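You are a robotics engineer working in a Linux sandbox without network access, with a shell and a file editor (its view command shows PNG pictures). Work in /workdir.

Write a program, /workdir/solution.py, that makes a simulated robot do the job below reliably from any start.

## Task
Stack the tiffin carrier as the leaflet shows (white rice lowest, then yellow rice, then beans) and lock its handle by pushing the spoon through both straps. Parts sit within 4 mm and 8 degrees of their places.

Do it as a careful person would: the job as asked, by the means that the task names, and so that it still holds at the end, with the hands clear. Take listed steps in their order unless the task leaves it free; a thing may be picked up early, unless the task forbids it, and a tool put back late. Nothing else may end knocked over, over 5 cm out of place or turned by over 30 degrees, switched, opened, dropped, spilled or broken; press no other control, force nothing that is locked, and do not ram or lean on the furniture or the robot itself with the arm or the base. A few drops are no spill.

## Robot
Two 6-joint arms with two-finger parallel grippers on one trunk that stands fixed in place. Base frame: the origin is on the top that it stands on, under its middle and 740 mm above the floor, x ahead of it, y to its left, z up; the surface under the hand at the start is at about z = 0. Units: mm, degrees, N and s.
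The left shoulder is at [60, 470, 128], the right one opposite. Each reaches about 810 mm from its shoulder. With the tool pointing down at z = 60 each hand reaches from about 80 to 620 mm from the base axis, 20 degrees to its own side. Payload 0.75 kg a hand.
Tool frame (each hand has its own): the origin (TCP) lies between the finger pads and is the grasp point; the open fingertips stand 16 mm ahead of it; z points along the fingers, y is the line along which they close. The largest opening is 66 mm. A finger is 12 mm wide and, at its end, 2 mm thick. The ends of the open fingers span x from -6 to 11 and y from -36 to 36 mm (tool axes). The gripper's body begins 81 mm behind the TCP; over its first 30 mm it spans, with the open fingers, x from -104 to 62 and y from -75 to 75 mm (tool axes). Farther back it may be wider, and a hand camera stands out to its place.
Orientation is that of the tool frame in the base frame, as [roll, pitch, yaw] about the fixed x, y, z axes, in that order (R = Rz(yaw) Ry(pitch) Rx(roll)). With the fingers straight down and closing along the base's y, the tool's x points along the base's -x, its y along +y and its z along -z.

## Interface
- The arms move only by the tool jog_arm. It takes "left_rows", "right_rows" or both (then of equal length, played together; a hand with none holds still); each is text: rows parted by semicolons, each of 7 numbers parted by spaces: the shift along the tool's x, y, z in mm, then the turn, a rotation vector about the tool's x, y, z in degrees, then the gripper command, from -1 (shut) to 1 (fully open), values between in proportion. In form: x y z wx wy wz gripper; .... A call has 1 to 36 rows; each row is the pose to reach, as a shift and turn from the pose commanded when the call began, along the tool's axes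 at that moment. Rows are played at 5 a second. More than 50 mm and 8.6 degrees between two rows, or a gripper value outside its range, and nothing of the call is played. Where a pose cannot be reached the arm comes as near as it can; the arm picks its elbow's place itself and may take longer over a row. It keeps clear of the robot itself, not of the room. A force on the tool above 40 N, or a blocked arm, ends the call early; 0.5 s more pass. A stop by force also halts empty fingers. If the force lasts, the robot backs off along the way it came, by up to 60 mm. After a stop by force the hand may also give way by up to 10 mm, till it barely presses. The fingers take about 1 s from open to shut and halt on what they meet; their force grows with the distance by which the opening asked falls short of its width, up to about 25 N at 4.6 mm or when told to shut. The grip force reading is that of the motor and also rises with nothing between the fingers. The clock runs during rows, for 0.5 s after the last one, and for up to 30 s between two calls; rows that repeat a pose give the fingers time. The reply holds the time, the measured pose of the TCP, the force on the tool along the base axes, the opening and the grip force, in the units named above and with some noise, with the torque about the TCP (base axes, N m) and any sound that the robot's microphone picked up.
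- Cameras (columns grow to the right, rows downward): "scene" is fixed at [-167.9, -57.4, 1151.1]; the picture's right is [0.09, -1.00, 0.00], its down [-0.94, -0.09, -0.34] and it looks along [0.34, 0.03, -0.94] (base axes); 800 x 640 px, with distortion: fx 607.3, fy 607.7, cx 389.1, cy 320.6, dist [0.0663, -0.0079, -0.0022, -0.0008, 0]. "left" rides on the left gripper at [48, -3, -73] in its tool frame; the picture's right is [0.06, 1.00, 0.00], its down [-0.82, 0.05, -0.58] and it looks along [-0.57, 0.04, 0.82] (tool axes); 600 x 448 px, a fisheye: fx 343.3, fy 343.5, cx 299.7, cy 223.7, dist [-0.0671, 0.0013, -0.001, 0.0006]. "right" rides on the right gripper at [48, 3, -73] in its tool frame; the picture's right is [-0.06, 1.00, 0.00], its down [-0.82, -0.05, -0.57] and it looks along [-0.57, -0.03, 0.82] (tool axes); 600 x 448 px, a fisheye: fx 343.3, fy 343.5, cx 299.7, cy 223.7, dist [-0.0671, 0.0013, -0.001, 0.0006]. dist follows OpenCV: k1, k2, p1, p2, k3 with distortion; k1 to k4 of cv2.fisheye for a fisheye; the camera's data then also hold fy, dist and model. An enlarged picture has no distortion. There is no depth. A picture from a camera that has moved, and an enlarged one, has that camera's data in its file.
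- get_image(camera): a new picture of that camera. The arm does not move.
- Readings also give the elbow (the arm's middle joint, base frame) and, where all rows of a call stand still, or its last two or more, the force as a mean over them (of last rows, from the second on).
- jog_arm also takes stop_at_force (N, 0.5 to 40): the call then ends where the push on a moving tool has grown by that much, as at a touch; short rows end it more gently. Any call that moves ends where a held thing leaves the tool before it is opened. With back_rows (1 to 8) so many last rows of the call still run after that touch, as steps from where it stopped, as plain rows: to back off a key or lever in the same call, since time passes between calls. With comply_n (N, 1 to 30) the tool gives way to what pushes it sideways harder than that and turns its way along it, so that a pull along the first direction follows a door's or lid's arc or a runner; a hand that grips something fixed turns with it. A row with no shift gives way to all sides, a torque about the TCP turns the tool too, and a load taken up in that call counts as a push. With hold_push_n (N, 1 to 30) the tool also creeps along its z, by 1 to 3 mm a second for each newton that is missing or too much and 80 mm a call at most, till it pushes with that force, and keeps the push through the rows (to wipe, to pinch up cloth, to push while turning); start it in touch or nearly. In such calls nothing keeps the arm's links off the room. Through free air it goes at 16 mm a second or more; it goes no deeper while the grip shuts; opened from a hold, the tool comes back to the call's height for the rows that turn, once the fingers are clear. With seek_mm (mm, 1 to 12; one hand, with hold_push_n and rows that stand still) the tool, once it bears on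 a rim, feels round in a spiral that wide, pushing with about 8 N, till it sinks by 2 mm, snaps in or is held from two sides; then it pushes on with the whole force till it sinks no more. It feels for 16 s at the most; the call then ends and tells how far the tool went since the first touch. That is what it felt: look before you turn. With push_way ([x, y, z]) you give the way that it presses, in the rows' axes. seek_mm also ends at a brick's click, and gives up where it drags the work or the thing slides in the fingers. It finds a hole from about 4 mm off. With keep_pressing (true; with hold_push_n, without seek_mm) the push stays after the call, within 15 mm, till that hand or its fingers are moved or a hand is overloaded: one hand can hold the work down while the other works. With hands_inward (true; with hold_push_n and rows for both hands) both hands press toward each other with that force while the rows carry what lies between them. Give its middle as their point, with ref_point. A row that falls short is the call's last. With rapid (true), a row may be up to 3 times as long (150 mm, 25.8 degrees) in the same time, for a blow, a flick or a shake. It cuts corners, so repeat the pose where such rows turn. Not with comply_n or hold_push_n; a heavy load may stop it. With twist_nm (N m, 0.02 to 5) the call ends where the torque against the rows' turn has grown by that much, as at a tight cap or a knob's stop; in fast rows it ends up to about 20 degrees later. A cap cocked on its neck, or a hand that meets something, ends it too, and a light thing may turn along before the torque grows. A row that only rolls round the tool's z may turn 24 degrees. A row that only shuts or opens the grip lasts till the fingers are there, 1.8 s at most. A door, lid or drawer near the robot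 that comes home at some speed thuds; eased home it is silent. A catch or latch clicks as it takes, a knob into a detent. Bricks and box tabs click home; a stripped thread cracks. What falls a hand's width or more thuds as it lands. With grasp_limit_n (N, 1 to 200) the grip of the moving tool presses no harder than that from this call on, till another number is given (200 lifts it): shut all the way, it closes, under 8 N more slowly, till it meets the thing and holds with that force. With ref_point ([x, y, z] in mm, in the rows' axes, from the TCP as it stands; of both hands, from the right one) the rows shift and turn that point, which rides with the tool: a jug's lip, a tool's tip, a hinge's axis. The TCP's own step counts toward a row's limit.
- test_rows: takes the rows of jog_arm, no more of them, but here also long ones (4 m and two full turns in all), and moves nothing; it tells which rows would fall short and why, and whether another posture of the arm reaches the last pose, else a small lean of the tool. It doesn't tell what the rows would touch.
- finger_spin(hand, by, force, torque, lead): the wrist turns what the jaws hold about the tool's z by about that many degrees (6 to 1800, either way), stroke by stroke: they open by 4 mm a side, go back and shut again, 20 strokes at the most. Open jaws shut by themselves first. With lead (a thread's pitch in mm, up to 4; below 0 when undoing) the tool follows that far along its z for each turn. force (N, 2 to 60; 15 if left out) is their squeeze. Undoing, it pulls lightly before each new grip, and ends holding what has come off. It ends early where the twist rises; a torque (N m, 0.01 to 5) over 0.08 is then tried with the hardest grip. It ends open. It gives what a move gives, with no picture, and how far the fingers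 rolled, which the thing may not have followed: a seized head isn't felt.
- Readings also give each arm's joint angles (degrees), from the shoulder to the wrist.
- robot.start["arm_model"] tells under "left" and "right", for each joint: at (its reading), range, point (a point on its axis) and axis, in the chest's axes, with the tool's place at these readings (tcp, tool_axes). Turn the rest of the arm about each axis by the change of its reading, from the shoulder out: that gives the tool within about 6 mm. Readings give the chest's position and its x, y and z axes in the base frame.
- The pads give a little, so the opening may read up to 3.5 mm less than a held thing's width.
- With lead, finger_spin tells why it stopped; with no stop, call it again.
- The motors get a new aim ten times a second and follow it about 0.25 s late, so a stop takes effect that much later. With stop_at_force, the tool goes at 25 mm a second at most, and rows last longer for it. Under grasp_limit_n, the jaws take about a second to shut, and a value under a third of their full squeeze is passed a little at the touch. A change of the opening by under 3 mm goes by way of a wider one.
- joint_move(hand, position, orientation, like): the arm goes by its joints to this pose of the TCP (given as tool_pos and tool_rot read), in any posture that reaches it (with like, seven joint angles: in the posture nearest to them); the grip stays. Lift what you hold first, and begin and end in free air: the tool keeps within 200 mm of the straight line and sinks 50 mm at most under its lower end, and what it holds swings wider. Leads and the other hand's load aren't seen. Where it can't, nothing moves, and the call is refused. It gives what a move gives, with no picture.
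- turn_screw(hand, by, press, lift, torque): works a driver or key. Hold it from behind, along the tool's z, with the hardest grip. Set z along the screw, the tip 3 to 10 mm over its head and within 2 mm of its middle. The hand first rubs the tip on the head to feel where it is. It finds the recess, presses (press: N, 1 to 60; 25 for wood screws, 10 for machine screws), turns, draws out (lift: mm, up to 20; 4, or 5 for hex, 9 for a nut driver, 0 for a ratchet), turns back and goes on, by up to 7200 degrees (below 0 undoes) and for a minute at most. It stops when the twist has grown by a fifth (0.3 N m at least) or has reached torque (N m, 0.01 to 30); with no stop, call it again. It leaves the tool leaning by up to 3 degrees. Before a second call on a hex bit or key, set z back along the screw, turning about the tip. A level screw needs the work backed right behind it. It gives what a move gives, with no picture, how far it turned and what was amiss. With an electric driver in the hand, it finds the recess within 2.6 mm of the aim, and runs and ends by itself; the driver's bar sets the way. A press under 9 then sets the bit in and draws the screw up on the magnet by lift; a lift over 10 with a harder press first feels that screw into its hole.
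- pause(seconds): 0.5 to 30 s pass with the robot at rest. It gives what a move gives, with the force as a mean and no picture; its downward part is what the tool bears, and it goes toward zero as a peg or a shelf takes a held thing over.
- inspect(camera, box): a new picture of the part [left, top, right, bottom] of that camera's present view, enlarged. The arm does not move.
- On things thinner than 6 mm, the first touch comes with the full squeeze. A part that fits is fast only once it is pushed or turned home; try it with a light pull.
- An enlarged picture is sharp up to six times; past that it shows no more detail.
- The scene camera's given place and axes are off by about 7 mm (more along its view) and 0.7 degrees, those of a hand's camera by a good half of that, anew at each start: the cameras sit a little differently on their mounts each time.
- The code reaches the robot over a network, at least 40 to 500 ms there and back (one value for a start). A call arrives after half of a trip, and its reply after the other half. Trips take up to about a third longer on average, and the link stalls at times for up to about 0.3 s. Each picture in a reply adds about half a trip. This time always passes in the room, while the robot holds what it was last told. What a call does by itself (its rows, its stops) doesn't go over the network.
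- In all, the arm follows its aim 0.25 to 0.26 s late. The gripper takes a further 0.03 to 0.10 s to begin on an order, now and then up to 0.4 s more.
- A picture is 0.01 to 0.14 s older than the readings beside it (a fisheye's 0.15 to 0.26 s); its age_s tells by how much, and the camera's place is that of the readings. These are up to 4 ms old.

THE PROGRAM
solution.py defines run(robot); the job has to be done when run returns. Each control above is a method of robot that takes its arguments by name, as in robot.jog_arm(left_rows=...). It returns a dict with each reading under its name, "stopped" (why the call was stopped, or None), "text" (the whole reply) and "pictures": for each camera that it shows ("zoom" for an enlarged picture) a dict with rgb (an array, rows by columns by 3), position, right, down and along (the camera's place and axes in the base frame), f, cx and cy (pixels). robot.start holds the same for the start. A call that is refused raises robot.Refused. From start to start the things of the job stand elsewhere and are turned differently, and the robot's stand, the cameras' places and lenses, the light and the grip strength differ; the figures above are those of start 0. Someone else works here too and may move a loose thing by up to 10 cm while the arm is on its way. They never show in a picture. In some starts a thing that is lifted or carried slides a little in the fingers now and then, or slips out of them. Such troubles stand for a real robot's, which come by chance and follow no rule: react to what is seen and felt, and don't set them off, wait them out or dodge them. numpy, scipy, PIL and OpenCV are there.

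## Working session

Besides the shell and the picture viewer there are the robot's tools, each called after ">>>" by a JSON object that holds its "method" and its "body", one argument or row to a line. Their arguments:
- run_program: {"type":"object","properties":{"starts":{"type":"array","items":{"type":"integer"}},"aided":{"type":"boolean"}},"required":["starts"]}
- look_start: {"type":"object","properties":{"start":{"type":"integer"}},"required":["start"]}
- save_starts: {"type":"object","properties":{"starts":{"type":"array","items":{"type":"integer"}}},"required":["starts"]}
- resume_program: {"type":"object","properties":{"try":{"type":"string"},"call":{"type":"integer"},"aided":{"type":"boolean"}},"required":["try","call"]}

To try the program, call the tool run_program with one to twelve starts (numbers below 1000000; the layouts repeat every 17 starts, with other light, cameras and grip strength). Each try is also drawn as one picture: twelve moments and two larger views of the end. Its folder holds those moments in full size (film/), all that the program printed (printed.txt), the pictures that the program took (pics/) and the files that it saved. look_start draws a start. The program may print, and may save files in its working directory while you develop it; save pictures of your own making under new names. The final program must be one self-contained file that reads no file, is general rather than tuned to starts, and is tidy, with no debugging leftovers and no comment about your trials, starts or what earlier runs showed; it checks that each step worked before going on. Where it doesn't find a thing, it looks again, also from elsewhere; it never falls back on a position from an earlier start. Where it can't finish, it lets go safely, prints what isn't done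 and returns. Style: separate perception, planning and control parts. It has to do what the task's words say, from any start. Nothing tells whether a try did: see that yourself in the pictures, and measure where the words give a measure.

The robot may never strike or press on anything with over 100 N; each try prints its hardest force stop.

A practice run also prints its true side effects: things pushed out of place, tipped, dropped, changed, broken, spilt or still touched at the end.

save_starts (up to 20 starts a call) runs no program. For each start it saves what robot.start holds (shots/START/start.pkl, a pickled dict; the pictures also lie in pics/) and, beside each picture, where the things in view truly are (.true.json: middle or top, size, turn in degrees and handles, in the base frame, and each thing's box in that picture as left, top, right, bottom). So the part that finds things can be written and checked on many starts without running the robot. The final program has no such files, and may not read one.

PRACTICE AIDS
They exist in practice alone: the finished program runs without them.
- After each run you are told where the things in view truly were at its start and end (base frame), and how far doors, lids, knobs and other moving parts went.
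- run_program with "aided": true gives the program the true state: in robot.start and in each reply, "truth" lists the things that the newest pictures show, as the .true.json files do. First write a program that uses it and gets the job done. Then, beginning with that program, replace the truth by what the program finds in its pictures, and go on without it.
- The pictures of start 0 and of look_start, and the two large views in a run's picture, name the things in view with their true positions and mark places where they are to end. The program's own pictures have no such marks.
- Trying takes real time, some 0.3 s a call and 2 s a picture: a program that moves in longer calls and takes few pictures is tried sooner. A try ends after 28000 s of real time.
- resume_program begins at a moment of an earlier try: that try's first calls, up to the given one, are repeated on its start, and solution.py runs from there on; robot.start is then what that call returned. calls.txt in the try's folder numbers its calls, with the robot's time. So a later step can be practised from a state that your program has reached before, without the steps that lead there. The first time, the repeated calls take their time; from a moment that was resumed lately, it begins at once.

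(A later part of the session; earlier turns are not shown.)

View /tmp/m.png

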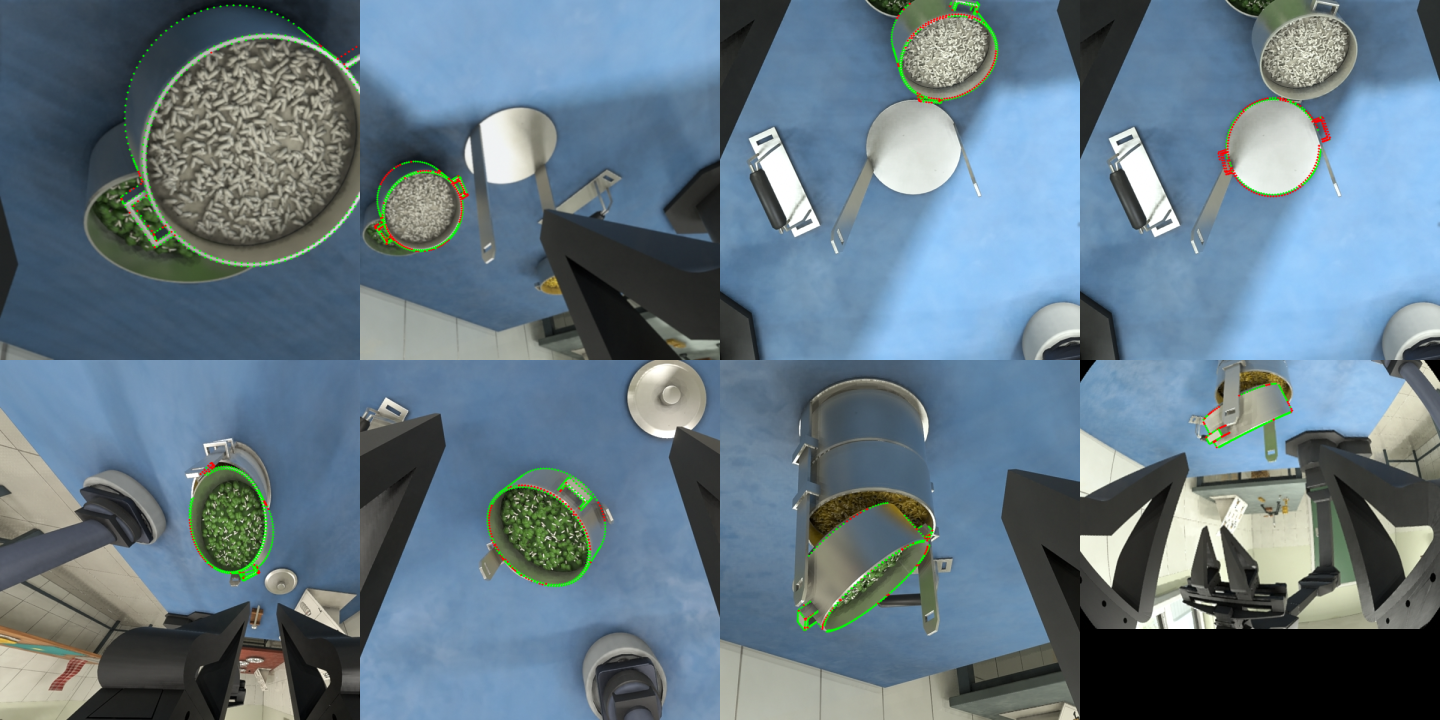

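```bash
cd /workdir; grep -n "handle_tipped\|LOOP_TURNS\|\.turns\|heading(T\[:3, 0\])\|LIKELY" src/*.py | cut -c1-170; grep -h "handle" runs/028_start2055/log.txt | grep "FAULT\|identify\|plan\|TROUBLE" | cut -c1-150
```

```text
src/20_things.py:165:        self.widths, self.opening, self.grips, self.turns = widths, opening, grips, turns
src/20_things.py:182:def handle_tipped(angle):
src/40_room.py:201:    GOOD_FIT, UNLIKELY = 0.42, 4.2
src/40_room.py:235:        unlikely = fit.surprise > self.UNLIKELY
src/50_find.py:10:LOOP_TURNS = range(0, 180, 12)
src/50_find.py:50:        self.name, self.groups, self.yaws, self.turns, self.rest, self.spread = name, groups, yaws, turns, rest, spread
src/50_find.py:57:        return Marks("frame", groups, self.yaws, LOOP_TURNS if len(self.yaws) == 1 else (0,))
src/50_find.py:81:def disc_marks(name, colour, inner, outer, z, turns=LOOP_TURNS):
src/50_find.py:113:          range(0, 180, 6), (0, 180), shift(0, 49.7, 0) @ handle_tipped(101)),
src/50_find.py:125:    LIKELY, SURE, SAME_SIGHT = 0.68, 0.55, 0.11
src/50_find.py:155:                       for score, spot in marks.matches(room, [view], self.LIKELY)]
src/50_find.py:162:                       for a in marks.turns if norm(sight - aim) < self.SAME_SIGHT]
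src/50_find.py:221:        return score > self.LIKELY
src/60_plan.py:11:RIGHTED = shift(0, -17, 0) @ handle_tipped(25)    # let go like this, the handle sinks onto its plate
src/60_plan.py:82:    return [Site([shift(0, 0, LIFT) @ T @ turn(Z, a), T @ turn(Z, a)], APPROACH, rest) for a in part.turns]
src/60_plan.py:89:    return [Site([frame @ turn(Z, a) @ shift(0, 0, z) for z in heights], BACK_OFF) for a in part.turns]
src/60_plan.py:208:        period = 360 // len(self.part.turns)
src/80_job.py:132:            T = standing(*T[:2, 3], heading(T[:3, 0]))
src/80_job.py:300:        room.put(name, standing(*T[:2, 3], heading(T[:3, 0])), MOVED)
src/80_job.py:368:                and abs(wrap(heading(T[:3, 0]), 360 / len(self.part.turns))) < 8)
src/80_job.py:378:        askew = itertools.product(range(-90, 91, 15), range(0, 360 // len(self.part.turns), 30))
[ 10    10] == identify handle [310. 335.]  handle: n309 0.62
[344   546] == plan handle left cost 0.0 tilt 0 at [ 0.   0.  36.3] last True [ 93.4 139.5 165.4]
[365   589] == FAULT handle [157.4 164.9 212.9] 69
[369   594] == identify None [ 93.4 139.4]  handle: n354 0.13 0.12 0.12 0.11
[370   594] == identify None [ 93.4 139.4]  handle: n418 0.21 0.21 0.19 0.19
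[375   626] == identify None [320. 146.]  handle: n369 0.40 0.17
[376   626] == identify None [ 86. 245.]  handle: n148 0.01 0.00
[378   626] == identify None [ 93.4 139.4]  handle: n164 0.22 0.20 0.19 0.19
[383   646] == identify None [320. 136.]  handle: n423 0.48 0.48 0.11
[385   646] == identify None [ 93.4 139.4]  handle: n335 0.12 0.12 0.11 0.11
[390   662] == identify None [312.2 135.3]  handle: n430 0.40 0.34
[394   665] == identify None [309.9 144.9]  handle: n423 0.45 0.45 0.10
[400   670] == identify None [ 90. 175.]  handle: n123 0.03
[402   670] == identify None [309.9 154.9]  handle: n272 0.46 0.45 0.15
[403   670] == identify None [ -0.1 175.1]  handle: n71 0.19 0.03
[411   684] == identify None [320. 146.]  handle: n436 0.39 0.20
[415   687] == identify None [314.9 159.9]  handle: n437 0.39 0.18
[419   690] == identify None [ 84.9 135.1]  handle: n110 0.23 0.05
[427   701] == identify None [309.9 139.9]  handle: n364 0.50 0.43 0.09
[430   704] == identify handle [304.9 144.9]  handle: n410 0.59 0.11
[430   704] == plan handle left cost 0.6 tilt 89 at [ 0.  -5.  50.2] last False [168.6  -0.8   7.2]
[451   759] == identify handle [305. 110.]  handle: n356 0.82
[451   759] == plan handle left cost 1.1 tilt 24 at [ 5.7  0.  37.5] last True [ 93.7 139.2 165. ]
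```

```bash
cd /workdir; ls; cat build.sh; wc -l src/*.py; diff -rq src src_028
```

```text
build.sh
dev
pics
runs
shots
solution.py
src
src_017
src_018
src_019
src_020
src_021
src_024
src_026
src_028
start0
#!/bin/sh
cd /workdir; cat src/*.py > solution.py; [ "$1" = final ] || cat dev/suffix.py >> solution.py; [ "$1" != faults ] || cat dev/faults.py >> solution.py; python3 -c "exec(open('solution.py').read())"; wc -l solution.py
    38 src/00_head.py
   192 src/10_geom.py
   218 src/20_things.py
    61 src/25_kin.py
   205 src/30_fit.py
   269 src/40_room.py
   221 src/50_find.py
   351 src/60_plan.py
   137 src/70_arm.py
    90 src/75_bench.py
   560 src/80_job.py
  2342 total
```

```bash
cd /workdir; cat src/00_head.py src/10_geom.py src/20_things.py
```

```text
"""Stack a tiffin carrier and lock its handle with the spoon.

Parts of the program:
  geometry    poses, twists and the shapes of the things
  perception  pictures, edge fitting and a filter that keeps the room's state
  planning    arm kinematics, clearances, grasps and viewpoints
  control     arm motion, picking, threading and the job itself

Lengths are in mm, angles in degrees unless a name says otherwise.
"""
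import contextlib
import copy
import functools
import itertools

import cv2
import numpy as np
from scipy.sparse.csgraph import dijkstra
from scipy.spatial import ConvexHull
from scipy.spatial.transform import Rotation

X, Y, Z = np.eye(3)
HANDS = ("left", "right")
FAR = 45.0


class Trouble(Exception):
    """A step did not work out."""


class NoWay(Trouble):
    """An arm cannot get to where it should."""


class Lost(Trouble):
    """A thing is nowhere to be seen."""


# ----------------------------------------------------------------------------
# Geometry
# ----------------------------------------------------------------------------

def pose(rotation=None, position=(0, 0, 0)):
    T = np.eye(4)
    if rotation is not None:
        T[:3, :3] = rotation
    T[:3, 3] = position
    return T


def shift(x, y, z):
    return pose(None, (x, y, z))


def turn(axis, degrees):
    x, y, z = axis
    K = np.array([[0, -z, y], [z, 0, -x], [-y, x, 0]])
    a = np.radians(degrees)
    return pose(np.eye(3) + np.sin(a) * K + (1 - np.cos(a)) * K @ K)


def standing(x, y, yaw, z=0.0):
    return shift(x, y, z) @ turn(Z, yaw)


def inverse(T):
    return pose(T[:3, :3].T, -T[:3, :3].T @ T[:3, 3])


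def apply(T, points):
    return np.asarray(points, float) @ T[:3, :3].T + T[:3, 3]


def from_step(step):
    """Pose of a step: a shift followed by a rotation vector in degrees."""
    return pose(Rotation.from_rotvec(step[3:], degrees=True).as_matrix(), step[:3])


def to_step(T):
    return np.r_[T[:3, 3], Rotation.from_matrix(T[:3, :3]).as_rotvec(degrees=True)]


def carry_step(T):
    """Matrix that takes a small step in frame T to the same step in T's parent."""
    R = T[:3, :3]
    A = np.zeros((6, 6))
    A[:3, :3] = A[3:, 3:] = R
    A[:3, 3:] = np.cross(T[:3, 3], R.T).T * np.radians(1)
    return A


def unit(v):
    v = np.asarray(v, float)
    return v / (np.linalg.norm(v, axis=-1, keepdims=True) + 1e-12)


def norm(v):
    return float(np.linalg.norm(v))


def heading(v):
    return float(np.degrees(np.arctan2(v[1], v[0])))


def wrap(angle, period=360.0):
    return (angle + period / 2) % period - period / 2


def tilt_of(T):
    return float(np.degrees(np.arccos(np.clip(T[2, 2], -1, 1))))


def box_corners(x, y, z):
    return np.array(list(itertools.product(x, y, z)), float)


def ring(radius, z, count=24):
    a = np.arange(count) * 2 * np.pi / count
    return np.c_[radius * np.cos(a), radius * np.sin(a), np.full(count, float(z))]


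class Shape:
    """A rigid body as visible edges and as convex solids that hide and collide."""

    def __init__(self):
        self.points = np.zeros((0, 3))
        self.tangents = np.zeros((0, 3))
        self.rods = []
        self.solids = []
        self.skin = np.zeros((0, 3))
        self.low, self.high = np.full(3, np.inf), np.full(3, -np.inf)

    def _add(self, points, tangents):
        self.points = np.r_[self.points, points]
        self.tangents = np.r_[self.tangents, np.broadcast_to(unit(tangents), points.shape)]

    def path(self, corners, closed=False, spacing=3.0):
        corners = np.asarray(corners, float)
        ends = np.roll(corners, -1, 0) if closed else corners[1:]
        for a, b in zip(corners, ends):
            length = norm(b - a)
            count = int(max(length / spacing, min(length / 1.3, 6)) + 0.5) or 1
            self._add(a + np.outer((np.arange(count) + 0.5) / count, b - a), b - a)

    def oval(self, radius, z, x=0.0, width=None, spacing=3.0):
        width = width or radius
        count = int(max(np.pi * (radius + width) / spacing, 32))
        a = np.arange(count) * 2 * np.pi / count
        self._add(np.c_[x + radius * np.cos(a), width * np.sin(a), np.full(count, float(z))],
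                  np.c_[-radius * np.sin(a), width * np.cos(a), np.zeros(count)])

    def cut(self, outline, depth):
        """Edges of a flat outline drawn out along `depth`."""
        outline = np.asarray(outline, float)
        self.path(outline, closed=True)
        self.path(outline + depth, closed=True)
        for corner in outline:
            self.path([corner, corner + depth])

    def solid(self, corners):
        hull = ConvexHull(np.asarray(corners, float))
        planes = hull.equations
        self.solids.append(planes[np.unique(planes.round(3), axis=0, return_index=True)[1]])
        skin = [self.skin]
        for face in hull.points[hull.simplices]:
            for a, b in zip(face, np.roll(face, 1, 0)):
                skin.append(np.linspace(a, b, int(norm(b - a) / 12) + 2))
        skin = np.concatenate(skin)
        self.skin = skin[np.unique((skin / 6).round(), axis=0, return_index=True)[1]]
        self.low, self.high = np.minimum(self.low, hull.min_bound), np.maximum(self.high, hull.max_bound)

    def block(self, x, y, z):
        self.solid(box_corners(x, y, z))

    def rod(self, a, b, radius):
        """A cylinder: its outline depends on where it is seen from."""
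        a, b = np.array(a, float), np.array(b, float)
        self.rods.append((a, b, radius))
        along = unit(b - a)
        side = unit(np.cross(along, X if abs(along[0]) < 0.9 else Y))
        section = ring(radius, 0, 24 if radius > 5 else 6) @ np.array([side, np.cross(along, side), along])
        self.solid(np.r_[a + section, b + section])

    def edges(self, eye):
        """Edge points and their directions, for an eye in the shape's frame."""
        points, tangents = [self.points], [self.tangents]
        for a, b, radius in self.rods:
            along = unit(b - a)
            away = eye - a - along * ((eye - a) @ along)
            cosine = radius / norm(away)
            if cosine < 0.98:
                count = int(norm(b - a) / 2.5) + 1
                spine = a + np.outer((np.arange(count) + 0.5) / count, b - a) + radius * cosine * unit(away)
                side = radius * np.sqrt(1 - cosine ** 2) * np.cross(along, unit(away))
                points += [spine + side, spine - side]
                tangents.append(np.tile(along, (2 * count, 1)))
        return np.concatenate(points), np.concatenate(tangents)

    def hides(self, eye, points, margin):
        """Which sight lines pass through a solid grown by `margin`."""
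        hidden = np.zeros(len(points), bool)
        for planes in self.solids:
            at_eye = planes[:, :3] @ eye + planes[:, 3] - margin
            rate = (points - eye) @ planes[:, :3].T
            rate[np.abs(rate) < 1e-9] = 1e-9
            crossing = -at_eye / rate
            enter = np.where(rate < 0, crossing, 0).max(1, initial=0)
            leave = np.where(rate > 0, crossing, 1).min(1, initial=1)
            hidden |= enter < leave
        return hidden

    def gap(self, points):
        """About how far the nearest of the points is from the solids, up to FAR."""
        points = points[((points > self.low - FAR) & (points < self.high + FAR)).all(1)]
        if not len(points):
            return FAR
        return min([FAR] + [(points @ p[:, :3].T + p[:, 3]).max(1).min() for p in self.solids])


def clearance(bodies, others):
    """Least distance, up to FAR, between two lists of (shape, pose)."""
    least = FAR
    for (a, A), (b, B) in itertools.product(bodies, others):
        between = inverse(A) @ B
        apart = norm(apply(between, b.low + b.high) + between[:3, 3] - a.low - a.high) / 2
        if apart < (norm(a.high - a.low) + norm(b.high - b.low)) / 2 + least:
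            least = min(least, a.gap(apply(between, b.skin)), b.gap(apply(inverse(between), a.skin)))
    return least


# ----------------------------------------------------------------------------
# Geometry: the things and the robot
# ----------------------------------------------------------------------------

STRAP_TOP = 185.0
STRAP_IN, STRAP_OUT = 55.0, 57.5
HOLE_LOW, HOLE_HIGH = 168.0, 174.0
LOOP_DROP = 16.9      # underside of a tier's loops, below its rim
PLATE_END = 66.0
ROLLER_Z = 50.3
SPOON_TIP, SPOON_STEM, SPOON_BOWL = -99.5, 41.0, 79.0
BOWL_WIDTHS = (24, 31)
SPOON_HOME = 13.0     # the spoon's middle, from the carrier's axis toward its bowl
SPOON_WAIT = 79.0     # its tip, from that axis, before it goes in
SPOON_REST = 23.5     # how far it is from home when the fingers on its stem come to the carrier
FINGERTIP = np.array([2.5, 0.0, 16.0])
EMPTY = 0.7           # jaws that shut further than this hold nothing


def frame_shape():
    s = Shape()
    s.oval(57.7, 0)
    s.oval(57.7, 3)
    s.solid(np.r_[ring(57.7, 0), ring(57.7, 3)])
    half = [(9, 3), (9, 177), (5, STRAP_TOP)]
    outline = half + [(-y, z) for y, z in half[::-1]]
    hole = [(5.6, HOLE_LOW), (5.6, HOLE_HIGH), (-5.6, HOLE_HIGH), (-5.6, HOLE_LOW)]
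    for k in (1, -1):
        x = (k * STRAP_IN, k * STRAP_OUT)
        for cut in (outline, hole):
            s.cut([(x[0], y, z) for y, z in cut], (x[1] - x[0]) * X)
        s.block(x, (-9, 9), (0, HOLE_LOW))
        s.block(x, (5.6, 9), (HOLE_LOW - 1, 177))
        s.block(x, (-9, -5.6), (HOLE_LOW - 1, 177))
        s.solid(np.r_[box_corners(x, (-9, 9), (HOLE_HIGH, 177)), box_corners(x, (-5, 5), (STRAP_TOP,))])
    return s


def tier_shape(height):
    s = Shape()
    s.oval(52, height)
    s.oval(50.3, height)
    s.oval(51.9, 4)
    s.rod((0, 0, 4), (0, 0, height), 51.9)
    s.solid(np.r_[ring(49, 0), ring(49, 4)])
    z = (height - LOOP_DROP, height - 8.1)
    for k in (1, -1):
        for x, y in ((62, 12.7), (59.7, 10.4)):
            root = np.sqrt(52 ** 2 - y ** 2)
            for level in z:
                s.path([(k * root, y, level), (k * x, y, level), (k * x, -y, level), (k * root, -y, level)])
            for side in (y, -y):
                s.path([(k * x, side, z[0]), (k * x, side, z[1])])
        s.block((k * 59.7, k * 62), (-12.7, 12.7), z)
        for m in (1, -1):
            s.block((k * 49, k * 62), (m * 10.4, m * 12.7), z)
    return s


def lid_shape():
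    s = Shape()
    for radius, z in ((53, 4.4), (53, 6.3), (11.8, 15.1), (11.8, 24)):
        s.oval(radius, z)
    s.rod((0, 0, 15.1), (0, 0, 24), 11.8)
    s.solid(np.r_[ring(53, 4.4), ring(53, 6.3), ring(12, 12)])
    return s


def handle_shape():
    s = Shape()
    s.cut([(PLATE_END, 17, 0), (PLATE_END, -17, 0), (-PLATE_END, -17, 0), (-PLATE_END, 17, 0)], 3 * Z)
    s.block((-53.5, 53.5), (-17, 17), (0, 3))
    s.rod((-30, 0, ROLLER_Z), (30, 0, ROLLER_Z), 7.7)
    for k in (1, -1):
        s.cut([(k * 53.5, 10.2, 0), (k * 59, 10.2, 0), (k * 59, -10.2, 0), (k * 53.5, -10.2, 0)], 3 * Z)
        s.block((k * 59, k * PLATE_END), (-17, 17), (0, 3))
        for m in (1, -1):
            s.block((k * 50, k * PLATE_END), (m * 10.2, m * 17), (0, 3))
            s.rod((k * 44, m * 14, 3), (k * 44, m * 14, 30.2), 1.6)
            s.rod((k * 44, m * 14, 30.2), (k * 39.6, m * 1.8, ROLLER_Z), 1.6)
    return s


def spoon_shape():
    """Only the tip and the bowl tell how far along the spoon lies, so their edges weigh more."""
    s = Shape()
    half = [(58, 4), (SPOON_TIP + 8.5, 4), (SPOON_TIP, 1.7)]
    top = np.array([(x, y, 0) for x, y in half + [(x, -y) for x, y in half[::-1]]], float)
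    for face in (top, top - 2 * Z):
        s.path(face[:2])
        s.path(face[1:-1], spacing=0.7)
        s.path(face[-2:])
    s.solid(np.r_[top, top - 2 * Z])
    s.oval(20.7, 0, x=SPOON_BOWL, width=14.25, spacing=0.9)
    s.solid(np.r_[ring(1, 0, 16) * (20.5, 14, 1), ring(1, -6, 8) * (6, 4, 1)] + SPOON_BOWL * X)
    return s


def boxes(*spans):
    s = Shape()
    for span in spans:
        s.block(*span)
    return s


def leaflet_shape():
    s = Shape()
    s.solid(np.r_[box_corners((-210, 210), (-100, 100), (0,)), box_corners((-210, 210), (35, 100), (268,))])
    return s


def stand_shape():
    """The mast, and the bases of both arms with the room round them that the arms refuse to enter."""
    s = Shape()
    s.solid(np.r_[ring(54, 0, 12), ring(54, 95, 12)])
    s.block((-120, 35), (-45, 45), (95, 600))
    for y in (470, -470):
        s.solid(np.r_[ring(118, 0, 16), ring(118, 88, 16), ring(88, 118, 16), ring(52, 150, 16)] + (60, y, 0))
    return s


@functools.lru_cache(maxsize=None)
def finger_shape(opening):
    s = Shape()
    for k in (1, -1):
        def at(*corners):
            return np.array([(x, k * (opening / 2 + 0.3 + y), z) for x, y, z in corners])

        s.path(at((-16.8, 4, -24), (-2.5, 0, 16), (7.6, 0, 16), (7.6, 1.5, 16), (13.9, 14.6, -14)), spacing=1.5)
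        s.solid(at((-2.5, 0, 16), (7.6, 0, 16), (-2.5, 1.5, 16), (7.6, 1.5, 16),
                   (-16.8, 4, -24), (16, 4, -24), (-14, 18, -24), (16, 18, -24)))
        s.solid(at(*box_corners((-16.8, 16), (4, 18), (-24,)), *box_corners((-25, 28), (5, 26), (-38, -52)),
                   *box_corners((-19, 19), (5, 26), (-70,))))
    return s


FRAME = frame_shape()
BLOCK = boxes(((-55, 55), (-25, 25), (0, 12)), ((-51.5, -41.5), (-25, 25), (12, 24)),
              ((43.5, 53.5), (-25, 25), (12, 24)))
LEAFLET = leaflet_shape()
PALM = boxes(((-20, 22), (-76, 76), (-98, -67)), ((-32, 32), (-45, 45), (-112, -81)),
             ((-104, -30), (-23, 23), (-137, -95)), ((30, 63), (-16, 16), (-112, -70)),
             ((-34, 32), (-32, 32), (-225, -97)))
FOREARM = boxes(((0, 300), (-36, 36), (-36, 36)))
UPPER_ARM = boxes(((-30, 30), (-50, 50), (150, 260)), ((-30, 95), (-55, 55), (260, 335)))
STAND = stand_shape()


def grasp(point, yaw, lean=0.0, roll=0.0):
    """Tool pose with the fingertips at `point`: camera toward `yaw`, fingers leaning that way."""
    return (shift(*point) @ turn(Z, yaw) @ turn(X, roll) @ turn(Y, -lean)
            @ pose(np.diag([-1.0, 1.0, -1.0])) @ shift(*-FINGERTIP))


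class Part:
    """One loose part: its shape, its height in the stack and the ways to hold it.

    `grips` are (cost, tool pose in the part's frame), and hold as well after any
    of the `turns`. `widths` bounds what the jaws meet and `opening` how wide they
    come to it. At the height `entry` the part begins to thread over the straps.
    """

    def __init__(self, name, shape, seat, entry, widths, opening, grips, turns=(0, 180), rest=np.eye(4)):
        self.name, self.shape, self.seat, self.entry, self.rest = name, shape, seat, entry, rest
        self.widths, self.opening, self.grips, self.turns = widths, opening, grips, turns


def tier_part(name, height, seat):
    """The pads lie along the wall at the middle of their touch, which leaning fingertips are ahead of."""
    grips = []
    for angle, side, lean in itertools.product(range(30, 151, 6), (90, -90), range(-40, 41, 8)):
        point = apply(turn(Z, angle), (51.1, np.sign(side) * (0.15 * lean + 0.7), height - 17 + abs(lean) / 16))
        grips.append(((lean / 25) ** 2 + ((angle - 90) / 60) ** 2, grasp(point, angle + side, lean)))
    return Part(name, tier_shape(height), seat, STRAP_TOP + LOOP_DROP - height, (EMPTY, 5), 22, grips)


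def lid_part():
    grips = [((lean / 25) ** 2, grasp((0, 0, 16), 0, lean) @ shift(0, 0, 2.2)) for lean in range(0, 41, 8)]
    return Part("lid", lid_shape(), 140.6, STRAP_TOP - 4.4, (18.5, 26.5), 44, grips, turns=range(0, 360, 15))


def handle_tipped(angle):
    """The handle's pose when it is tipped over a long edge of its plate."""
    return turn(X, angle) @ shift(0, 17, -3 * (angle > 90))


def handle_part():
    """The grips from the side are for a handle that has toppled."""
    grips = [((lean / 25) ** 2 + (roll / 20) ** 2, grasp((0, 0, ROLLER_Z), 0, lean, roll) @ shift(0, 0, 14))
             for lean in range(-32, 33, 8) for roll in range(-40, 41, 8)]
    grips += [((lean / 25) ** 2 + ((roll - 89) / 12) ** 2, grasp((0, 0, ROLLER_Z), 0, lean, side * roll) @ shift(0, 0, 5))
              for lean in range(-30, 31, 15) for roll in (81, 89, 97) for side in (1, -1)]
    return Part("handle", handle_shape(), HOLE_LOW - 3, STRAP_TOP, (10.5, 18.5), 38, grips)


def spoon_part():
    """On its block the spoon can be taken deeper than on the table, where the fingertips touch.

    The grips away from SPOON_STEM are for a spoon that lies where that place is hard to get at.
    """
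    kinds = [(0, SPOON_STEM, 9, range(-28, 29, 4)), (3, SPOON_STEM, 6, range(-40, 41, 4)),
             (4, 5, 6, range(-32, 33, 16)), (5, -35, 6, range(-32, 33, 16)), (16, SPOON_BOWL, 7, range(-32, 33, 8))]
    grips = [(cost + ((lean - yaw / 22) / 30) ** 2 + (yaw == 0),
              grasp((x, 0, -1), yaw, lean) @ shift(0, 0, depth - abs(lean) / 25))
             for cost, x, depth, leans in kinds for yaw in (0, 180) for lean in leans]
    return Part("spoon", spoon_shape(), HOLE_LOW + 2, None, (5, 9.5), 44, grips, (0,), shift(0, 0, 4.8) @ turn(Y, -1.6))


def by_bowl(grip):
    return apply(grip, FINGERTIP)[0] > (SPOON_STEM + SPOON_BOWL) / 2


TIERS = [tier_part("white rice", 58, 3), tier_part("yellow rice", 50, 57), tier_part("beans", 42, 103)]
LID, HANDLE, SPOON = lid_part(), handle_part(), spoon_part()
PARTS = TIERS + [LID, HANDLE, SPOON]
SHAPES = {"frame": FRAME, "block": BLOCK, "leaflet": LEAFLET, **{part.name: part.shape for part in PARTS}}
```

```bash
cd /workdir; cat src/30_fit.py src/40_room.py
```

```text
# ----------------------------------------------------------------------------
# Perception: pictures and edge fitting
# ----------------------------------------------------------------------------

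class Picture:
    """One camera picture with its lens model."""

    def __init__(self, data):
        self.rgb = np.ascontiguousarray(data["rgb"])
        self.size = np.array(self.rgb.shape[1::-1])
        self.focal = np.array([data["f"], data.get("fy", data["f"])], float)
        self.centre = np.array([data["cx"], data["cy"]], float)
        self.fisheye = data.get("model") == "fisheye"
        self.dist = np.array(data.get("dist", [0, 0]), float)
        axes = np.array([data["right"], data["down"], data["along"]], float).T
        self.given_pose = pose(Rotation.from_matrix(axes).as_matrix(), data["position"])
        self._slopes = None

    def project(self, points):
        """Pixels of points in the camera's frame."""
        radial = np.hypot(points[..., 0], points[..., 1]) + 1e-9
        if self.fisheye:
            angle = np.arctan2(radial, points[..., 2])
            reach = angle * (1 + sum(k * angle ** (2 * i + 2) for i, k in enumerate(self.dist)))
        else:
            reach = np.minimum(radial / np.maximum(points[..., 2], 1e-3), 3.0)
            reach = reach * (1 + self.dist[0] * reach ** 2 + self.dist[1] * reach ** 4)
        return self.centre + self.focal * points[..., :2] * (reach / radial)[..., None]

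    def shows(self, pixels, border=3):
        inside = ((pixels > border) & (pixels < self.size - 1 - border)).all(-1)
        if self.fisheye:
            inside &= np.linalg.norm(pixels - self.centre, axis=-1) < 0.54 * self.size[0]
        return inside

    def sample(self, image, pixels):
        pixels = pixels.astype(np.float32)
        return cv2.remap(image, pixels[..., 0], pixels[..., 1], cv2.INTER_LINEAR, borderMode=cv2.BORDER_REPLICATE)

    def slopes(self):
        """Gradients of brightness and of two colour contrasts."""
        if self._slopes is None:
            r, g, b = np.log(self.rgb.astype(np.float32) + 20).transpose(2, 0, 1)
            layers = cv2.GaussianBlur(np.dstack([(r + g + b) / 3, b - r, g - (r + b) / 2]), (0, 0), 0.8)
            self._slopes = [cv2.Sobel(layers, -1, dx, 1 - dx, scale=1 / 8) for dx in (1, 0)]
        return self._slopes


class EdgeSearch:
    """The picture's edges found across each visible edge point of a posed shape.

    Offsets are in mm at the thing, and `rates` tells how a step of the shape
    (in its own frame) moves each point across its edge.
    """

    KEPT = 7

    def __init__(self, picture, shape, T, blockers, spread, least=1.5):
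        eye = inverse(T)[:3, 3]
        points, tangents = shape.edges(eye)
        seen = apply(T, points)
        keep = picture.shows(picture.project(seen))
        keep[keep] = ~shape.hides(eye, points[keep], -0.15)
        for other, other_T, margin in blockers:
            back = inverse(other_T)
            keep[keep] = ~other.hides(back[:3, 3], apply(back, seen[keep]), margin)
        keep &= np.abs((unit(points - eye) * tangents).sum(1)) < 0.96
        self.points, tangents, seen = points[keep], tangents[keep], seen[keep]
        self.count = len(seen)
        if self.count < 12:
            self.count = 0
            return
        self.pixels = picture.project(seen)
        by_axis = np.stack([picture.project(seen + 0.1 * axis) - self.pixels for axis in T[:3, :3].T], 2) * 10
        run = np.einsum("nij,nj->ni", by_axis, tangents)
        self.normals = unit(run)[:, ::-1] * [1, -1]
        across = np.einsum("ni,nij->nj", self.normals, by_axis)
        self.scale = np.linalg.norm(across, axis=1)
        across = unit(across)
        self.rates = np.c_[across, np.cross(self.points, across) * np.radians(1)]
        self.doubt = np.sqrt(np.einsum("ni,ij,nj->n", self.rates, spread, self.rates))
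        self._find_edges(picture, run, np.clip(3 * self.doubt, least, 45) + 2 / self.scale)

    def _find_edges(self, picture, run, reach):
        half = int(min((reach * self.scale).max(), 160)) + 2
        steps = np.arange(-half, half + 1)
        line = self.pixels[:, None] + steps[None, :, None] * self.normals[:, None]
        nx, ny = self.normals.T[:, :, None, None]
        stride = unit(run) * np.clip(0.5 * np.linalg.norm(run, axis=1), 1.0, 4.0)[:, None]
        across, power = 0, 0
        for k in (-1, 0, 1):
            gx, gy = (picture.sample(s, line + k * stride[:, None]) for s in picture.slopes())
            across = across + (gx * nx + gy * ny) / 3
            power = power + (gx ** 2 + gy ** 2).sum(2) / 3
        strength = np.linalg.norm(across, axis=2)
        weight = (strength ** 2 / (power + 1e-9)) ** 3 * strength ** 2 / (strength ** 2 + 0.012 ** 2)
        weight *= 0.75 + 0.25 * strength / (strength + 0.05)
        before, here, after = strength[:, :-2], strength[:, 1:-1], strength[:, 2:]
        offsets = (steps[1:-1] + 0.5 * (before - after) / np.minimum(before - 2 * here + after, -1e-9))
        offsets /= self.scale[:, None]
        peak = (here > before) & (here >= after) & picture.shows(line[:, 1:-1], 2) & (np.abs(offsets) < reach[:, None])
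        weight = np.where(peak, weight[:, 1:-1], 0)
        best = np.argsort(-weight, axis=1)[:, :self.KEPT]
        self.weights = np.take_along_axis(weight, best, 1)
        self.offsets = np.where(self.weights > 0, np.take_along_axis(offsets, best, 1), 1e3)
        self.reach = reach

    def _votes(self, moved, blur):
        """Each found edge's vote for points that have moved so far."""
        return self.weights * np.exp(-0.5 * ((self.offsets - moved[..., None]) / blur[:, None]) ** 2)

    def _blur(self, blur):
        return np.maximum(blur, 0.8 / self.scale)

    def support(self, step, blur=0.35):
        """For each point, from 0 to 1, how well an edge of the picture lies on it."""
        return self._votes(self.rates @ step, self._blur(blur)).max(1)

    def scores(self, steps, blur):
        """Summed support of many steps at once, less what clutter gives by chance."""
        blur = self._blur(blur)
        grid = np.linspace(-1, 1, int(np.clip(4 * (self.reach / blur).max(), 21, 241)))
        table = self._votes(grid[:, None] * self.reach, blur).max(2)
        table -= 0.7 * table.mean(0)
        table[[0, -1]] = 0
        index = np.clip(((steps @ self.rates.T) / self.reach + 1) * (len(grid) - 1) / 2 + 0.5, 0, len(grid) - 1)
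        return table[index.astype(int), np.arange(self.count)].sum(1)

    def equations(self, step, blur):
        """Weighted normal equations that draw the points to their nearest edges."""
        blur = self._blur(blur)
        votes = self._votes(self.rates @ step, blur)
        best = votes.argmax(1)[:, None]
        weight = np.take_along_axis(votes, best, 1)[:, 0] / (8 * blur ** 2)
        target = np.take_along_axis(self.offsets, best, 1)[:, 0]
        return (self.rates.T * weight) @ self.rates, self.rates.T @ (weight * target)


class Fit:
    """The pose of a shape in a camera's frame, from the edges in its pictures.

    `spread` is the covariance of the guess, as a step in the shape's frame.
    `blockers` are (shape, pose in the camera's frame, margin) that may hide it.
    `surprise` tells by how many standard deviations the fit departs from the guess.
    """

    def __init__(self, pictures, shape, guess, spread, blockers=()):
        self.T, self.quality, self.count, self.surprise = guess, 0.0, 0, 0.0
        self.information = np.zeros((6, 6))
        spread = spread + np.diag([1e-4] * 6)
        stiffness = np.linalg.inv(spread)
        window = spread
        for stage in range(4):
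            searches = [EdgeSearch(p, shape, self.T, blockers, window) for p in pictures]
            searches = [s for s in searches if s.count]
            if not searches:
                return
            home = to_step(inverse(self.T) @ guess)
            if stage < 2:
                starts, blur = self._hunt(searches, window, home, stiffness)
            else:
                starts, blur = [np.zeros(6)], 0.6
            settled = [self._settle(searches, start, blur, home, stiffness) for start in starts]
            _, step, self.information, pull = max(settled, key=lambda s: s[0])
            self.T = self.T @ from_step(step)
            window = np.linalg.inv(stiffness + self.information / (250 if stage == 0 else 10))
        moved = to_step(inverse(guess) @ self.T)
        self.surprise = np.sqrt(moved @ stiffness @ moved)
        self.pull = pull - self.information @ step
        self.points = np.concatenate([s.points for s in searches])
        self.support = np.concatenate([s.support(step) for s in searches])
        self.count, self.quality = len(self.support), float(self.support.mean())

    @staticmethod
    def _hunt(searches, window, home, stiffness):
        """Random search, from coarse to fine, for the few most promising steps."""
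        random = np.random.default_rng(0)
        root = np.linalg.cholesky(window)
        doubt = np.sqrt(np.mean(np.concatenate([s.doubt for s in searches]) ** 2))
        steps = random.normal(size=(2500, 6)) @ root.T
        steps[0] = 0
        rates = np.concatenate([s.rates for s in searches])
        blur = max(doubt / 4, 0.4)
        for _ in range(4):
            score = sum(s.scores(steps, blur) for s in searches)
            score -= np.einsum("ni,ij,nj->n", steps - home, stiffness, steps - home)
            best = steps[np.argsort(-score)[:60]]
            jitter = np.linalg.inv(np.linalg.inv(window) * 4 + rates.T @ rates / len(rates) / (0.6 * blur) ** 2)
            steps = np.r_[best, np.repeat(best, 20, 0) + random.normal(size=(1200, 6)) @ np.linalg.cholesky(jitter).T]
            blur = max(blur * 0.65, 0.4)
        starts = []
        for step in best:
            if len(starts) < 8 and all(np.abs(rates @ (step - other)).mean() > 0.7 * blur for other in starts):
                starts.append(step)
        return starts, blur * 1.3

    @staticmethod
    def _settle(searches, step, blur, home, stiffness):
        for blur in np.r_[np.geomspace(blur, 0.3, 8), [0.3] * 3]:
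            information, pull = map(sum, zip(*(s.equations(step, blur) for s in searches)))
            step = np.linalg.solve(information + stiffness, pull + stiffness @ home)
        score = sum(s.support(step).sum() for s in searches) - (step - home) @ stiffness @ (step - home)
        return score, step, information, pull


# ----------------------------------------------------------------------------
# Perception: the state of the room
# ----------------------------------------------------------------------------

def variance(*sigmas):
    return np.diag(np.square(np.ravel(sigmas)))


def about(T, spread):
    """A covariance of steps in frame T, as one of steps in T's parent."""
    return carry_step(T) @ spread @ carry_step(T).T


def level(T, spread):
    """A covariance of steps along the base's axes, as one of steps in frame T."""
    return about(pose(T[:3, :3].T), spread)


def read_pose(reply, hand):
    rotation = Rotation.from_euler("xyz", reply[hand + "_tool_rot"], degrees=True)
    return pose(rotation.as_matrix(), reply[hand + "_tool_pos"])


MOVED = variance(12, 12, 0, 0, 0, 8)      # a thing shoved along the table


class Room:
    """Kalman filter over the poses of the things and the errors of the arms.

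    Each arm's true joints differ from their readings by a fixed offset and a
    play that changes with posture, and its camera sits off its given mount.
    A thing's pose is kept in the base frame, or in what carries it: a hand or the frame.
    """

    OFFSET = variance(1.2, 1.2, 1.2, 2.0, 2.0, 4.0)
    PLAY = variance(0.4, 0.4, 0.4, 0.6, 0.6, 0.8)
    MOUNT = variance(4.0, 4.0, 4.0, 0.5, 0.5, 0.5)
    FIT_FLOOR = variance(0.25, 0.25, 0.25, 0.2, 0.2, 0.2)

    def __init__(self, start):
        keys = [(hand, kind) for hand in HANDS for kind in ("offset", "play", "mount")] + list(SHAPES)
        self.slot = {key: slice(6 * i, 6 * i + 6) for i, key in enumerate(keys)}
        self.cov = np.zeros((6 * len(keys),) * 2)
        self.poses, self.holder = {}, {}
        self.q, self.offset, self.play, self.mount, self.given_mount, self.opening = {}, {}, {}, {}, {}, {}
        for hand in HANDS:
            tool = read_pose(start, hand)
            self.q[hand], self.offset[hand], self.play[hand] = joints(hand, tool), np.zeros(6), np.zeros(6)
            self.mount[hand] = self.given_mount[hand] = inverse(tool) @ Picture(start["pictures"][hand]).given_pose
            self.opening[hand] = start[hand + "_grip_width"]
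            for kind, spread in (("offset", self.OFFSET), ("play", self.PLAY), ("mount", self.MOUNT)):
                self.loosen((hand, kind), spread)

    def loosen(self, key, spread):
        self.cov[self.slot[key], self.slot[key]] += spread

    def read(self, hand, tool):
        """Take a new reading of a tool's pose."""
        q = joints(hand, tool)
        moved, self.q[hand] = np.abs(q - self.q[hand]), q
        keep, slot = np.exp(-norm(moved) / 80), self.slot[hand, "play"]
        self.play[hand] = self.play[hand] * keep
        self.cov[slot] *= keep
        self.cov[:, slot] *= keep
        self.loosen((hand, "play"), self.PLAY * (1 - keep ** 2) + variance(np.minimum(moved, 0.3) / 2))

    def read_reply(self, reply):
        for hand in HANDS:
            self.read(hand, read_pose(reply, hand))
            self.opening[hand] = max(reply[hand + "_grip_width"], 0)

    def joints(self, hand):
        return self.q[hand] + self.offset[hand] + self.play[hand]

    def tool(self, hand):
        return tool_pose(hand, self.joints(hand))

    def camera(self, hand):
        return self.tool(hand) @ self.mount[hand]

    def pose(self, name):
        if name in HANDS:
            return self.tool(name)
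        return self.pose(self.holder[name]) @ self.poses[name] if name in self.holder else self.poses[name]

    def body(self, name):
        """Shape and pose of a thing, or of the fingers of a hand."""
        return (finger_shape(round(self.opening[name])) if name in HANDS else SHAPES[name]), self.pose(name)

    def skin(self, name):
        return apply(self.pose(name), SHAPES[name].skin)

    def stack(self):
        """The parts that ride in the frame, the lowest first."""
        return [part.name for part in PARTS if self.holder.get(part.name) == "frame"]

    def things(self, but=()):
        return [self.body(name) for name in self.poses if name not in but] + [(STAND, np.eye(4))]

    def arm(self, hand):
        return arm_bodies(hand, self.joints(hand), self.opening[hand])

    def _rates(self, name):
        """How the state's errors move a thing or a hand, as a step in the base frame."""
        rates = self._rates(self.holder[name]) if name in self.holder else np.zeros((6, len(self.cov)))
        if name in HANDS:
            rates[:, self.slot[name, "offset"]] = joint_steps(name, self.joints(name))
            rates[:, self.slot[name, "play"]] = rates[:, self.slot[name, "offset"]]
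        else:
            rates[:, self.slot[name]] = carry_step(self.pose(name))
        return rates

    def _seen_rates(self, hand, name):
        rates = self._rates(name) - self._rates(hand)
        rates[:, self.slot[hand, "mount"]] -= carry_step(self.camera(hand))
        return carry_step(inverse(self.pose(name))) @ rates

    def spread(self, hand, name):
        """Covariance of a thing's pose as a hand's camera should see it."""
        H = self._seen_rates(hand, name)
        return H @ self.cov @ H.T

    def _blockers(self, hand, name):
        """What may hide a thing from a hand's camera, in that camera's frame."""
        bodies = [(*body, 0.6) for body in self.things(but=(name, "leaflet", "block"))]
        bodies += [(*body, 3.0) for body in self.arm(other(hand))]
        if name != hand:
            bodies.append((*self.body(hand), 1.5))
        back = inverse(self.camera(hand))
        shape, T = self.body(name)
        middle, radius = apply(back @ T, (shape.low + shape.high) / 2), norm(shape.high - shape.low) / 2
        near = []
        for shape, T, margin in bodies:
            centre = apply(back @ T, (shape.low + shape.high) / 2)
            nearest = middle * np.clip(centre @ middle / (middle @ middle), 0, 1)
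            if norm(centre - nearest) < radius + norm(shape.high - shape.low) / 2:
                near.append((shape, back @ T, margin))
        return near

    def fit(self, hand, name, picture, spread, guess=None):
        """Fit a thing in a hand's picture, within a spread round a guess or round where it is believed to be."""
        shape, T = self.body(name)
        guess = inverse(self.camera(hand)) @ T if guess is None else guess
        return Fit([picture], shape, guess, spread + variance([0.4] * 3 + [0.3] * 3), self._blockers(hand, name))

    def update(self, hand, name, fit):
        """Take in where a hand's camera has seen a thing."""
        soften = np.linalg.inv(np.eye(6) + fit.information @ about(shift(*fit.points.mean(0)), self.FIT_FLOOR))
        information, pull = soften @ fit.information, soften @ fit.pull
        applied = np.zeros(len(self.cov))
        for _ in range(3):
            H = self._seen_rates(hand, name)
            gain = self.cov @ H.T @ np.linalg.inv(np.eye(6) + information @ H @ self.cov @ H.T)
            miss = to_step(inverse(self.pose(name)) @ self.camera(hand) @ fit.T) + H @ applied
            total = gain @ (information @ miss + pull)
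            self._correct(total - applied)
            applied = total
        self.cov -= gain @ information @ H @ self.cov
        self.cov = (self.cov + self.cov.T) / 2

    def _correct(self, change):
        for hand in HANDS:
            self.offset[hand] = self.offset[hand] + change[self.slot[hand, "offset"]]
            self.play[hand] = self.play[hand] + change[self.slot[hand, "play"]]
            self.mount[hand] = self.mount[hand] @ from_step(change[self.slot[hand, "mount"]])
        for name in self.poses:
            self.poses[name] = self.poses[name] @ from_step(change[self.slot[name]])

    def put(self, name, T, spread):
        """Start afresh with a thing that stands at T."""
        self.forget(name)
        self.poses[name] = T
        self.loosen(name, spread)

    def forget(self, name):
        self.poses.pop(name, None)
        self.holder.pop(name, None)
        self.cov[self.slot[name]] = 0
        self.cov[:, self.slot[name]] = 0

    def hand_over(self, name, holder):
        """From now on a thing goes with a hand, with the frame or with nothing."""
        T = self.pose(name)
        F = np.eye(len(self.cov))
        F[self.slot[name]] = carry_step(inverse(T)) @ (self._rates(name) - (self._rates(holder) if holder else 0))
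        self.cov = F @ self.cov @ F.T
        self.holder.pop(name, None)
        self.poses[name] = inverse(self.pose(holder)) @ T if holder else T
        if holder:
            self.holder[name] = holder


def loop_evidence(fit):
    """How many more of the edge points beyond a tier's wall are matched than would be at a wrong turn."""
    return (fit.support - 0.3)[np.hypot(*fit.points[:, :2].T) > 53].sum() if fit.count else 0


class Eyes:
    """Takes pictures with the hand cameras and keeps the room up to date with them."""

    GOOD_FIT, UNLIKELY = 0.42, 4.2

    def __init__(self, robot, room):
        self.robot, self.room = robot, room
        self.lens = {hand: Picture(robot.start["pictures"][hand]) for hand in HANDS}

    def _taken(self, hand, data):
        picture = Picture(data)
        self.room.read(hand, picture.given_pose @ inverse(self.room.given_mount[hand]))
        return picture

    def wide(self, hand):
        return self._taken(hand, self.robot.get_image(camera=hand)["pictures"][hand])

    def zoom(self, hand, points, margin):
        """An enlarged picture round the points, or None if they are out of view."""
        lens = self.lens[hand]
        seen = apply(inverse(self.room.camera(hand)), points)
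        pixels = lens.project(seen)
        inside = lens.shows(pixels, -40)
        if inside.mean() < 0.2:
            return None
        pad = margin * lens.focal[0] / np.linalg.norm(seen[inside], axis=1).mean()
        low, high = pixels[inside].min(0) - pad, pixels[inside].max(0) + pad
        middle, half = (low + high) / 2, np.maximum((high - low) / 2, 45)
        low, high = np.clip(middle - half, 0, lens.size - 41), np.clip(middle + half, 40, lens.size - 1)
        box = [int(v) for v in (*low, *high)]
        return self._taken(hand, self.robot.inspect(camera=hand, box=box)["pictures"]["zoom"])

    def measure(self, hand, name, picture, jolts=()):
        """Update a thing from a picture. `jolts` tells how far things may have been knocked since."""
        room = self.room
        fit = room.fit(hand, name, picture, room.spread(hand, name))
        knocked = next((key for key in (name, room.holder.get(name)) if key in jolts), None)
        unlikely = fit.surprise > self.UNLIKELY
        if knocked and (unlikely or fit.quality < self.GOOD_FIT + 0.25):
            trial = copy.deepcopy(room)
            trial.loosen(knocked, jolts[knocked])
            wider = trial.fit(hand, name, picture, trial.spread(hand, name))
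            if wider.quality > max(fit.quality + (-0.05 if unlikely else 0.08), self.GOOD_FIT):
                room.loosen(knocked, jolts[knocked])
                fit = wider
        if any(name == tier.name for tier in TIERS) and name not in room.stack() and loop_evidence(fit) < 0:
            fit = self._find_loops(hand, name, picture, fit)
        if fit.quality < self.GOOD_FIT or fit.count < 40:
            return False
        room.update(hand, name, fit)
        return True

    def _find_loops(self, hand, name, picture, fit):
        """Only the loops tell how a tier is turned: look for them all round, and return the better fit."""
        turned = max((self.room.fit(hand, name, picture, variance(0.7, 0.7, 0.7, 0.5, 0.5, 6), fit.T @ turn(Z, a))
                      for a in range(-84, 91, 12)), key=loop_evidence)
        if loop_evidence(turned) < 5 or turned.quality < self.GOOD_FIT:
            return fit
        self.room.loosen(name, variance(1, 1, 1, 0.5, 0.5, 45))
        return turned

    def look(self, hand, names, focus=None, margin=12.0, jolts=()):
        """Zoom in on the focus points, or else on the first thing, and return the things that were seen."""
        picture = focus is not None and self.zoom(hand, focus, margin) or self.zoom(hand, self.room.skin(names[0]), margin)
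        return [name for name in names if picture and self.measure(hand, name, picture, jolts)]

    def calibrate(self, hand):
        """Find where the camera sits from its view of the open fingertips."""
        picture = self._taken(hand, self.robot.inspect(camera=hand, box=[150, 70, 450, 370])["pictures"]["zoom"])
        return self.measure(hand, hand, picture)
```

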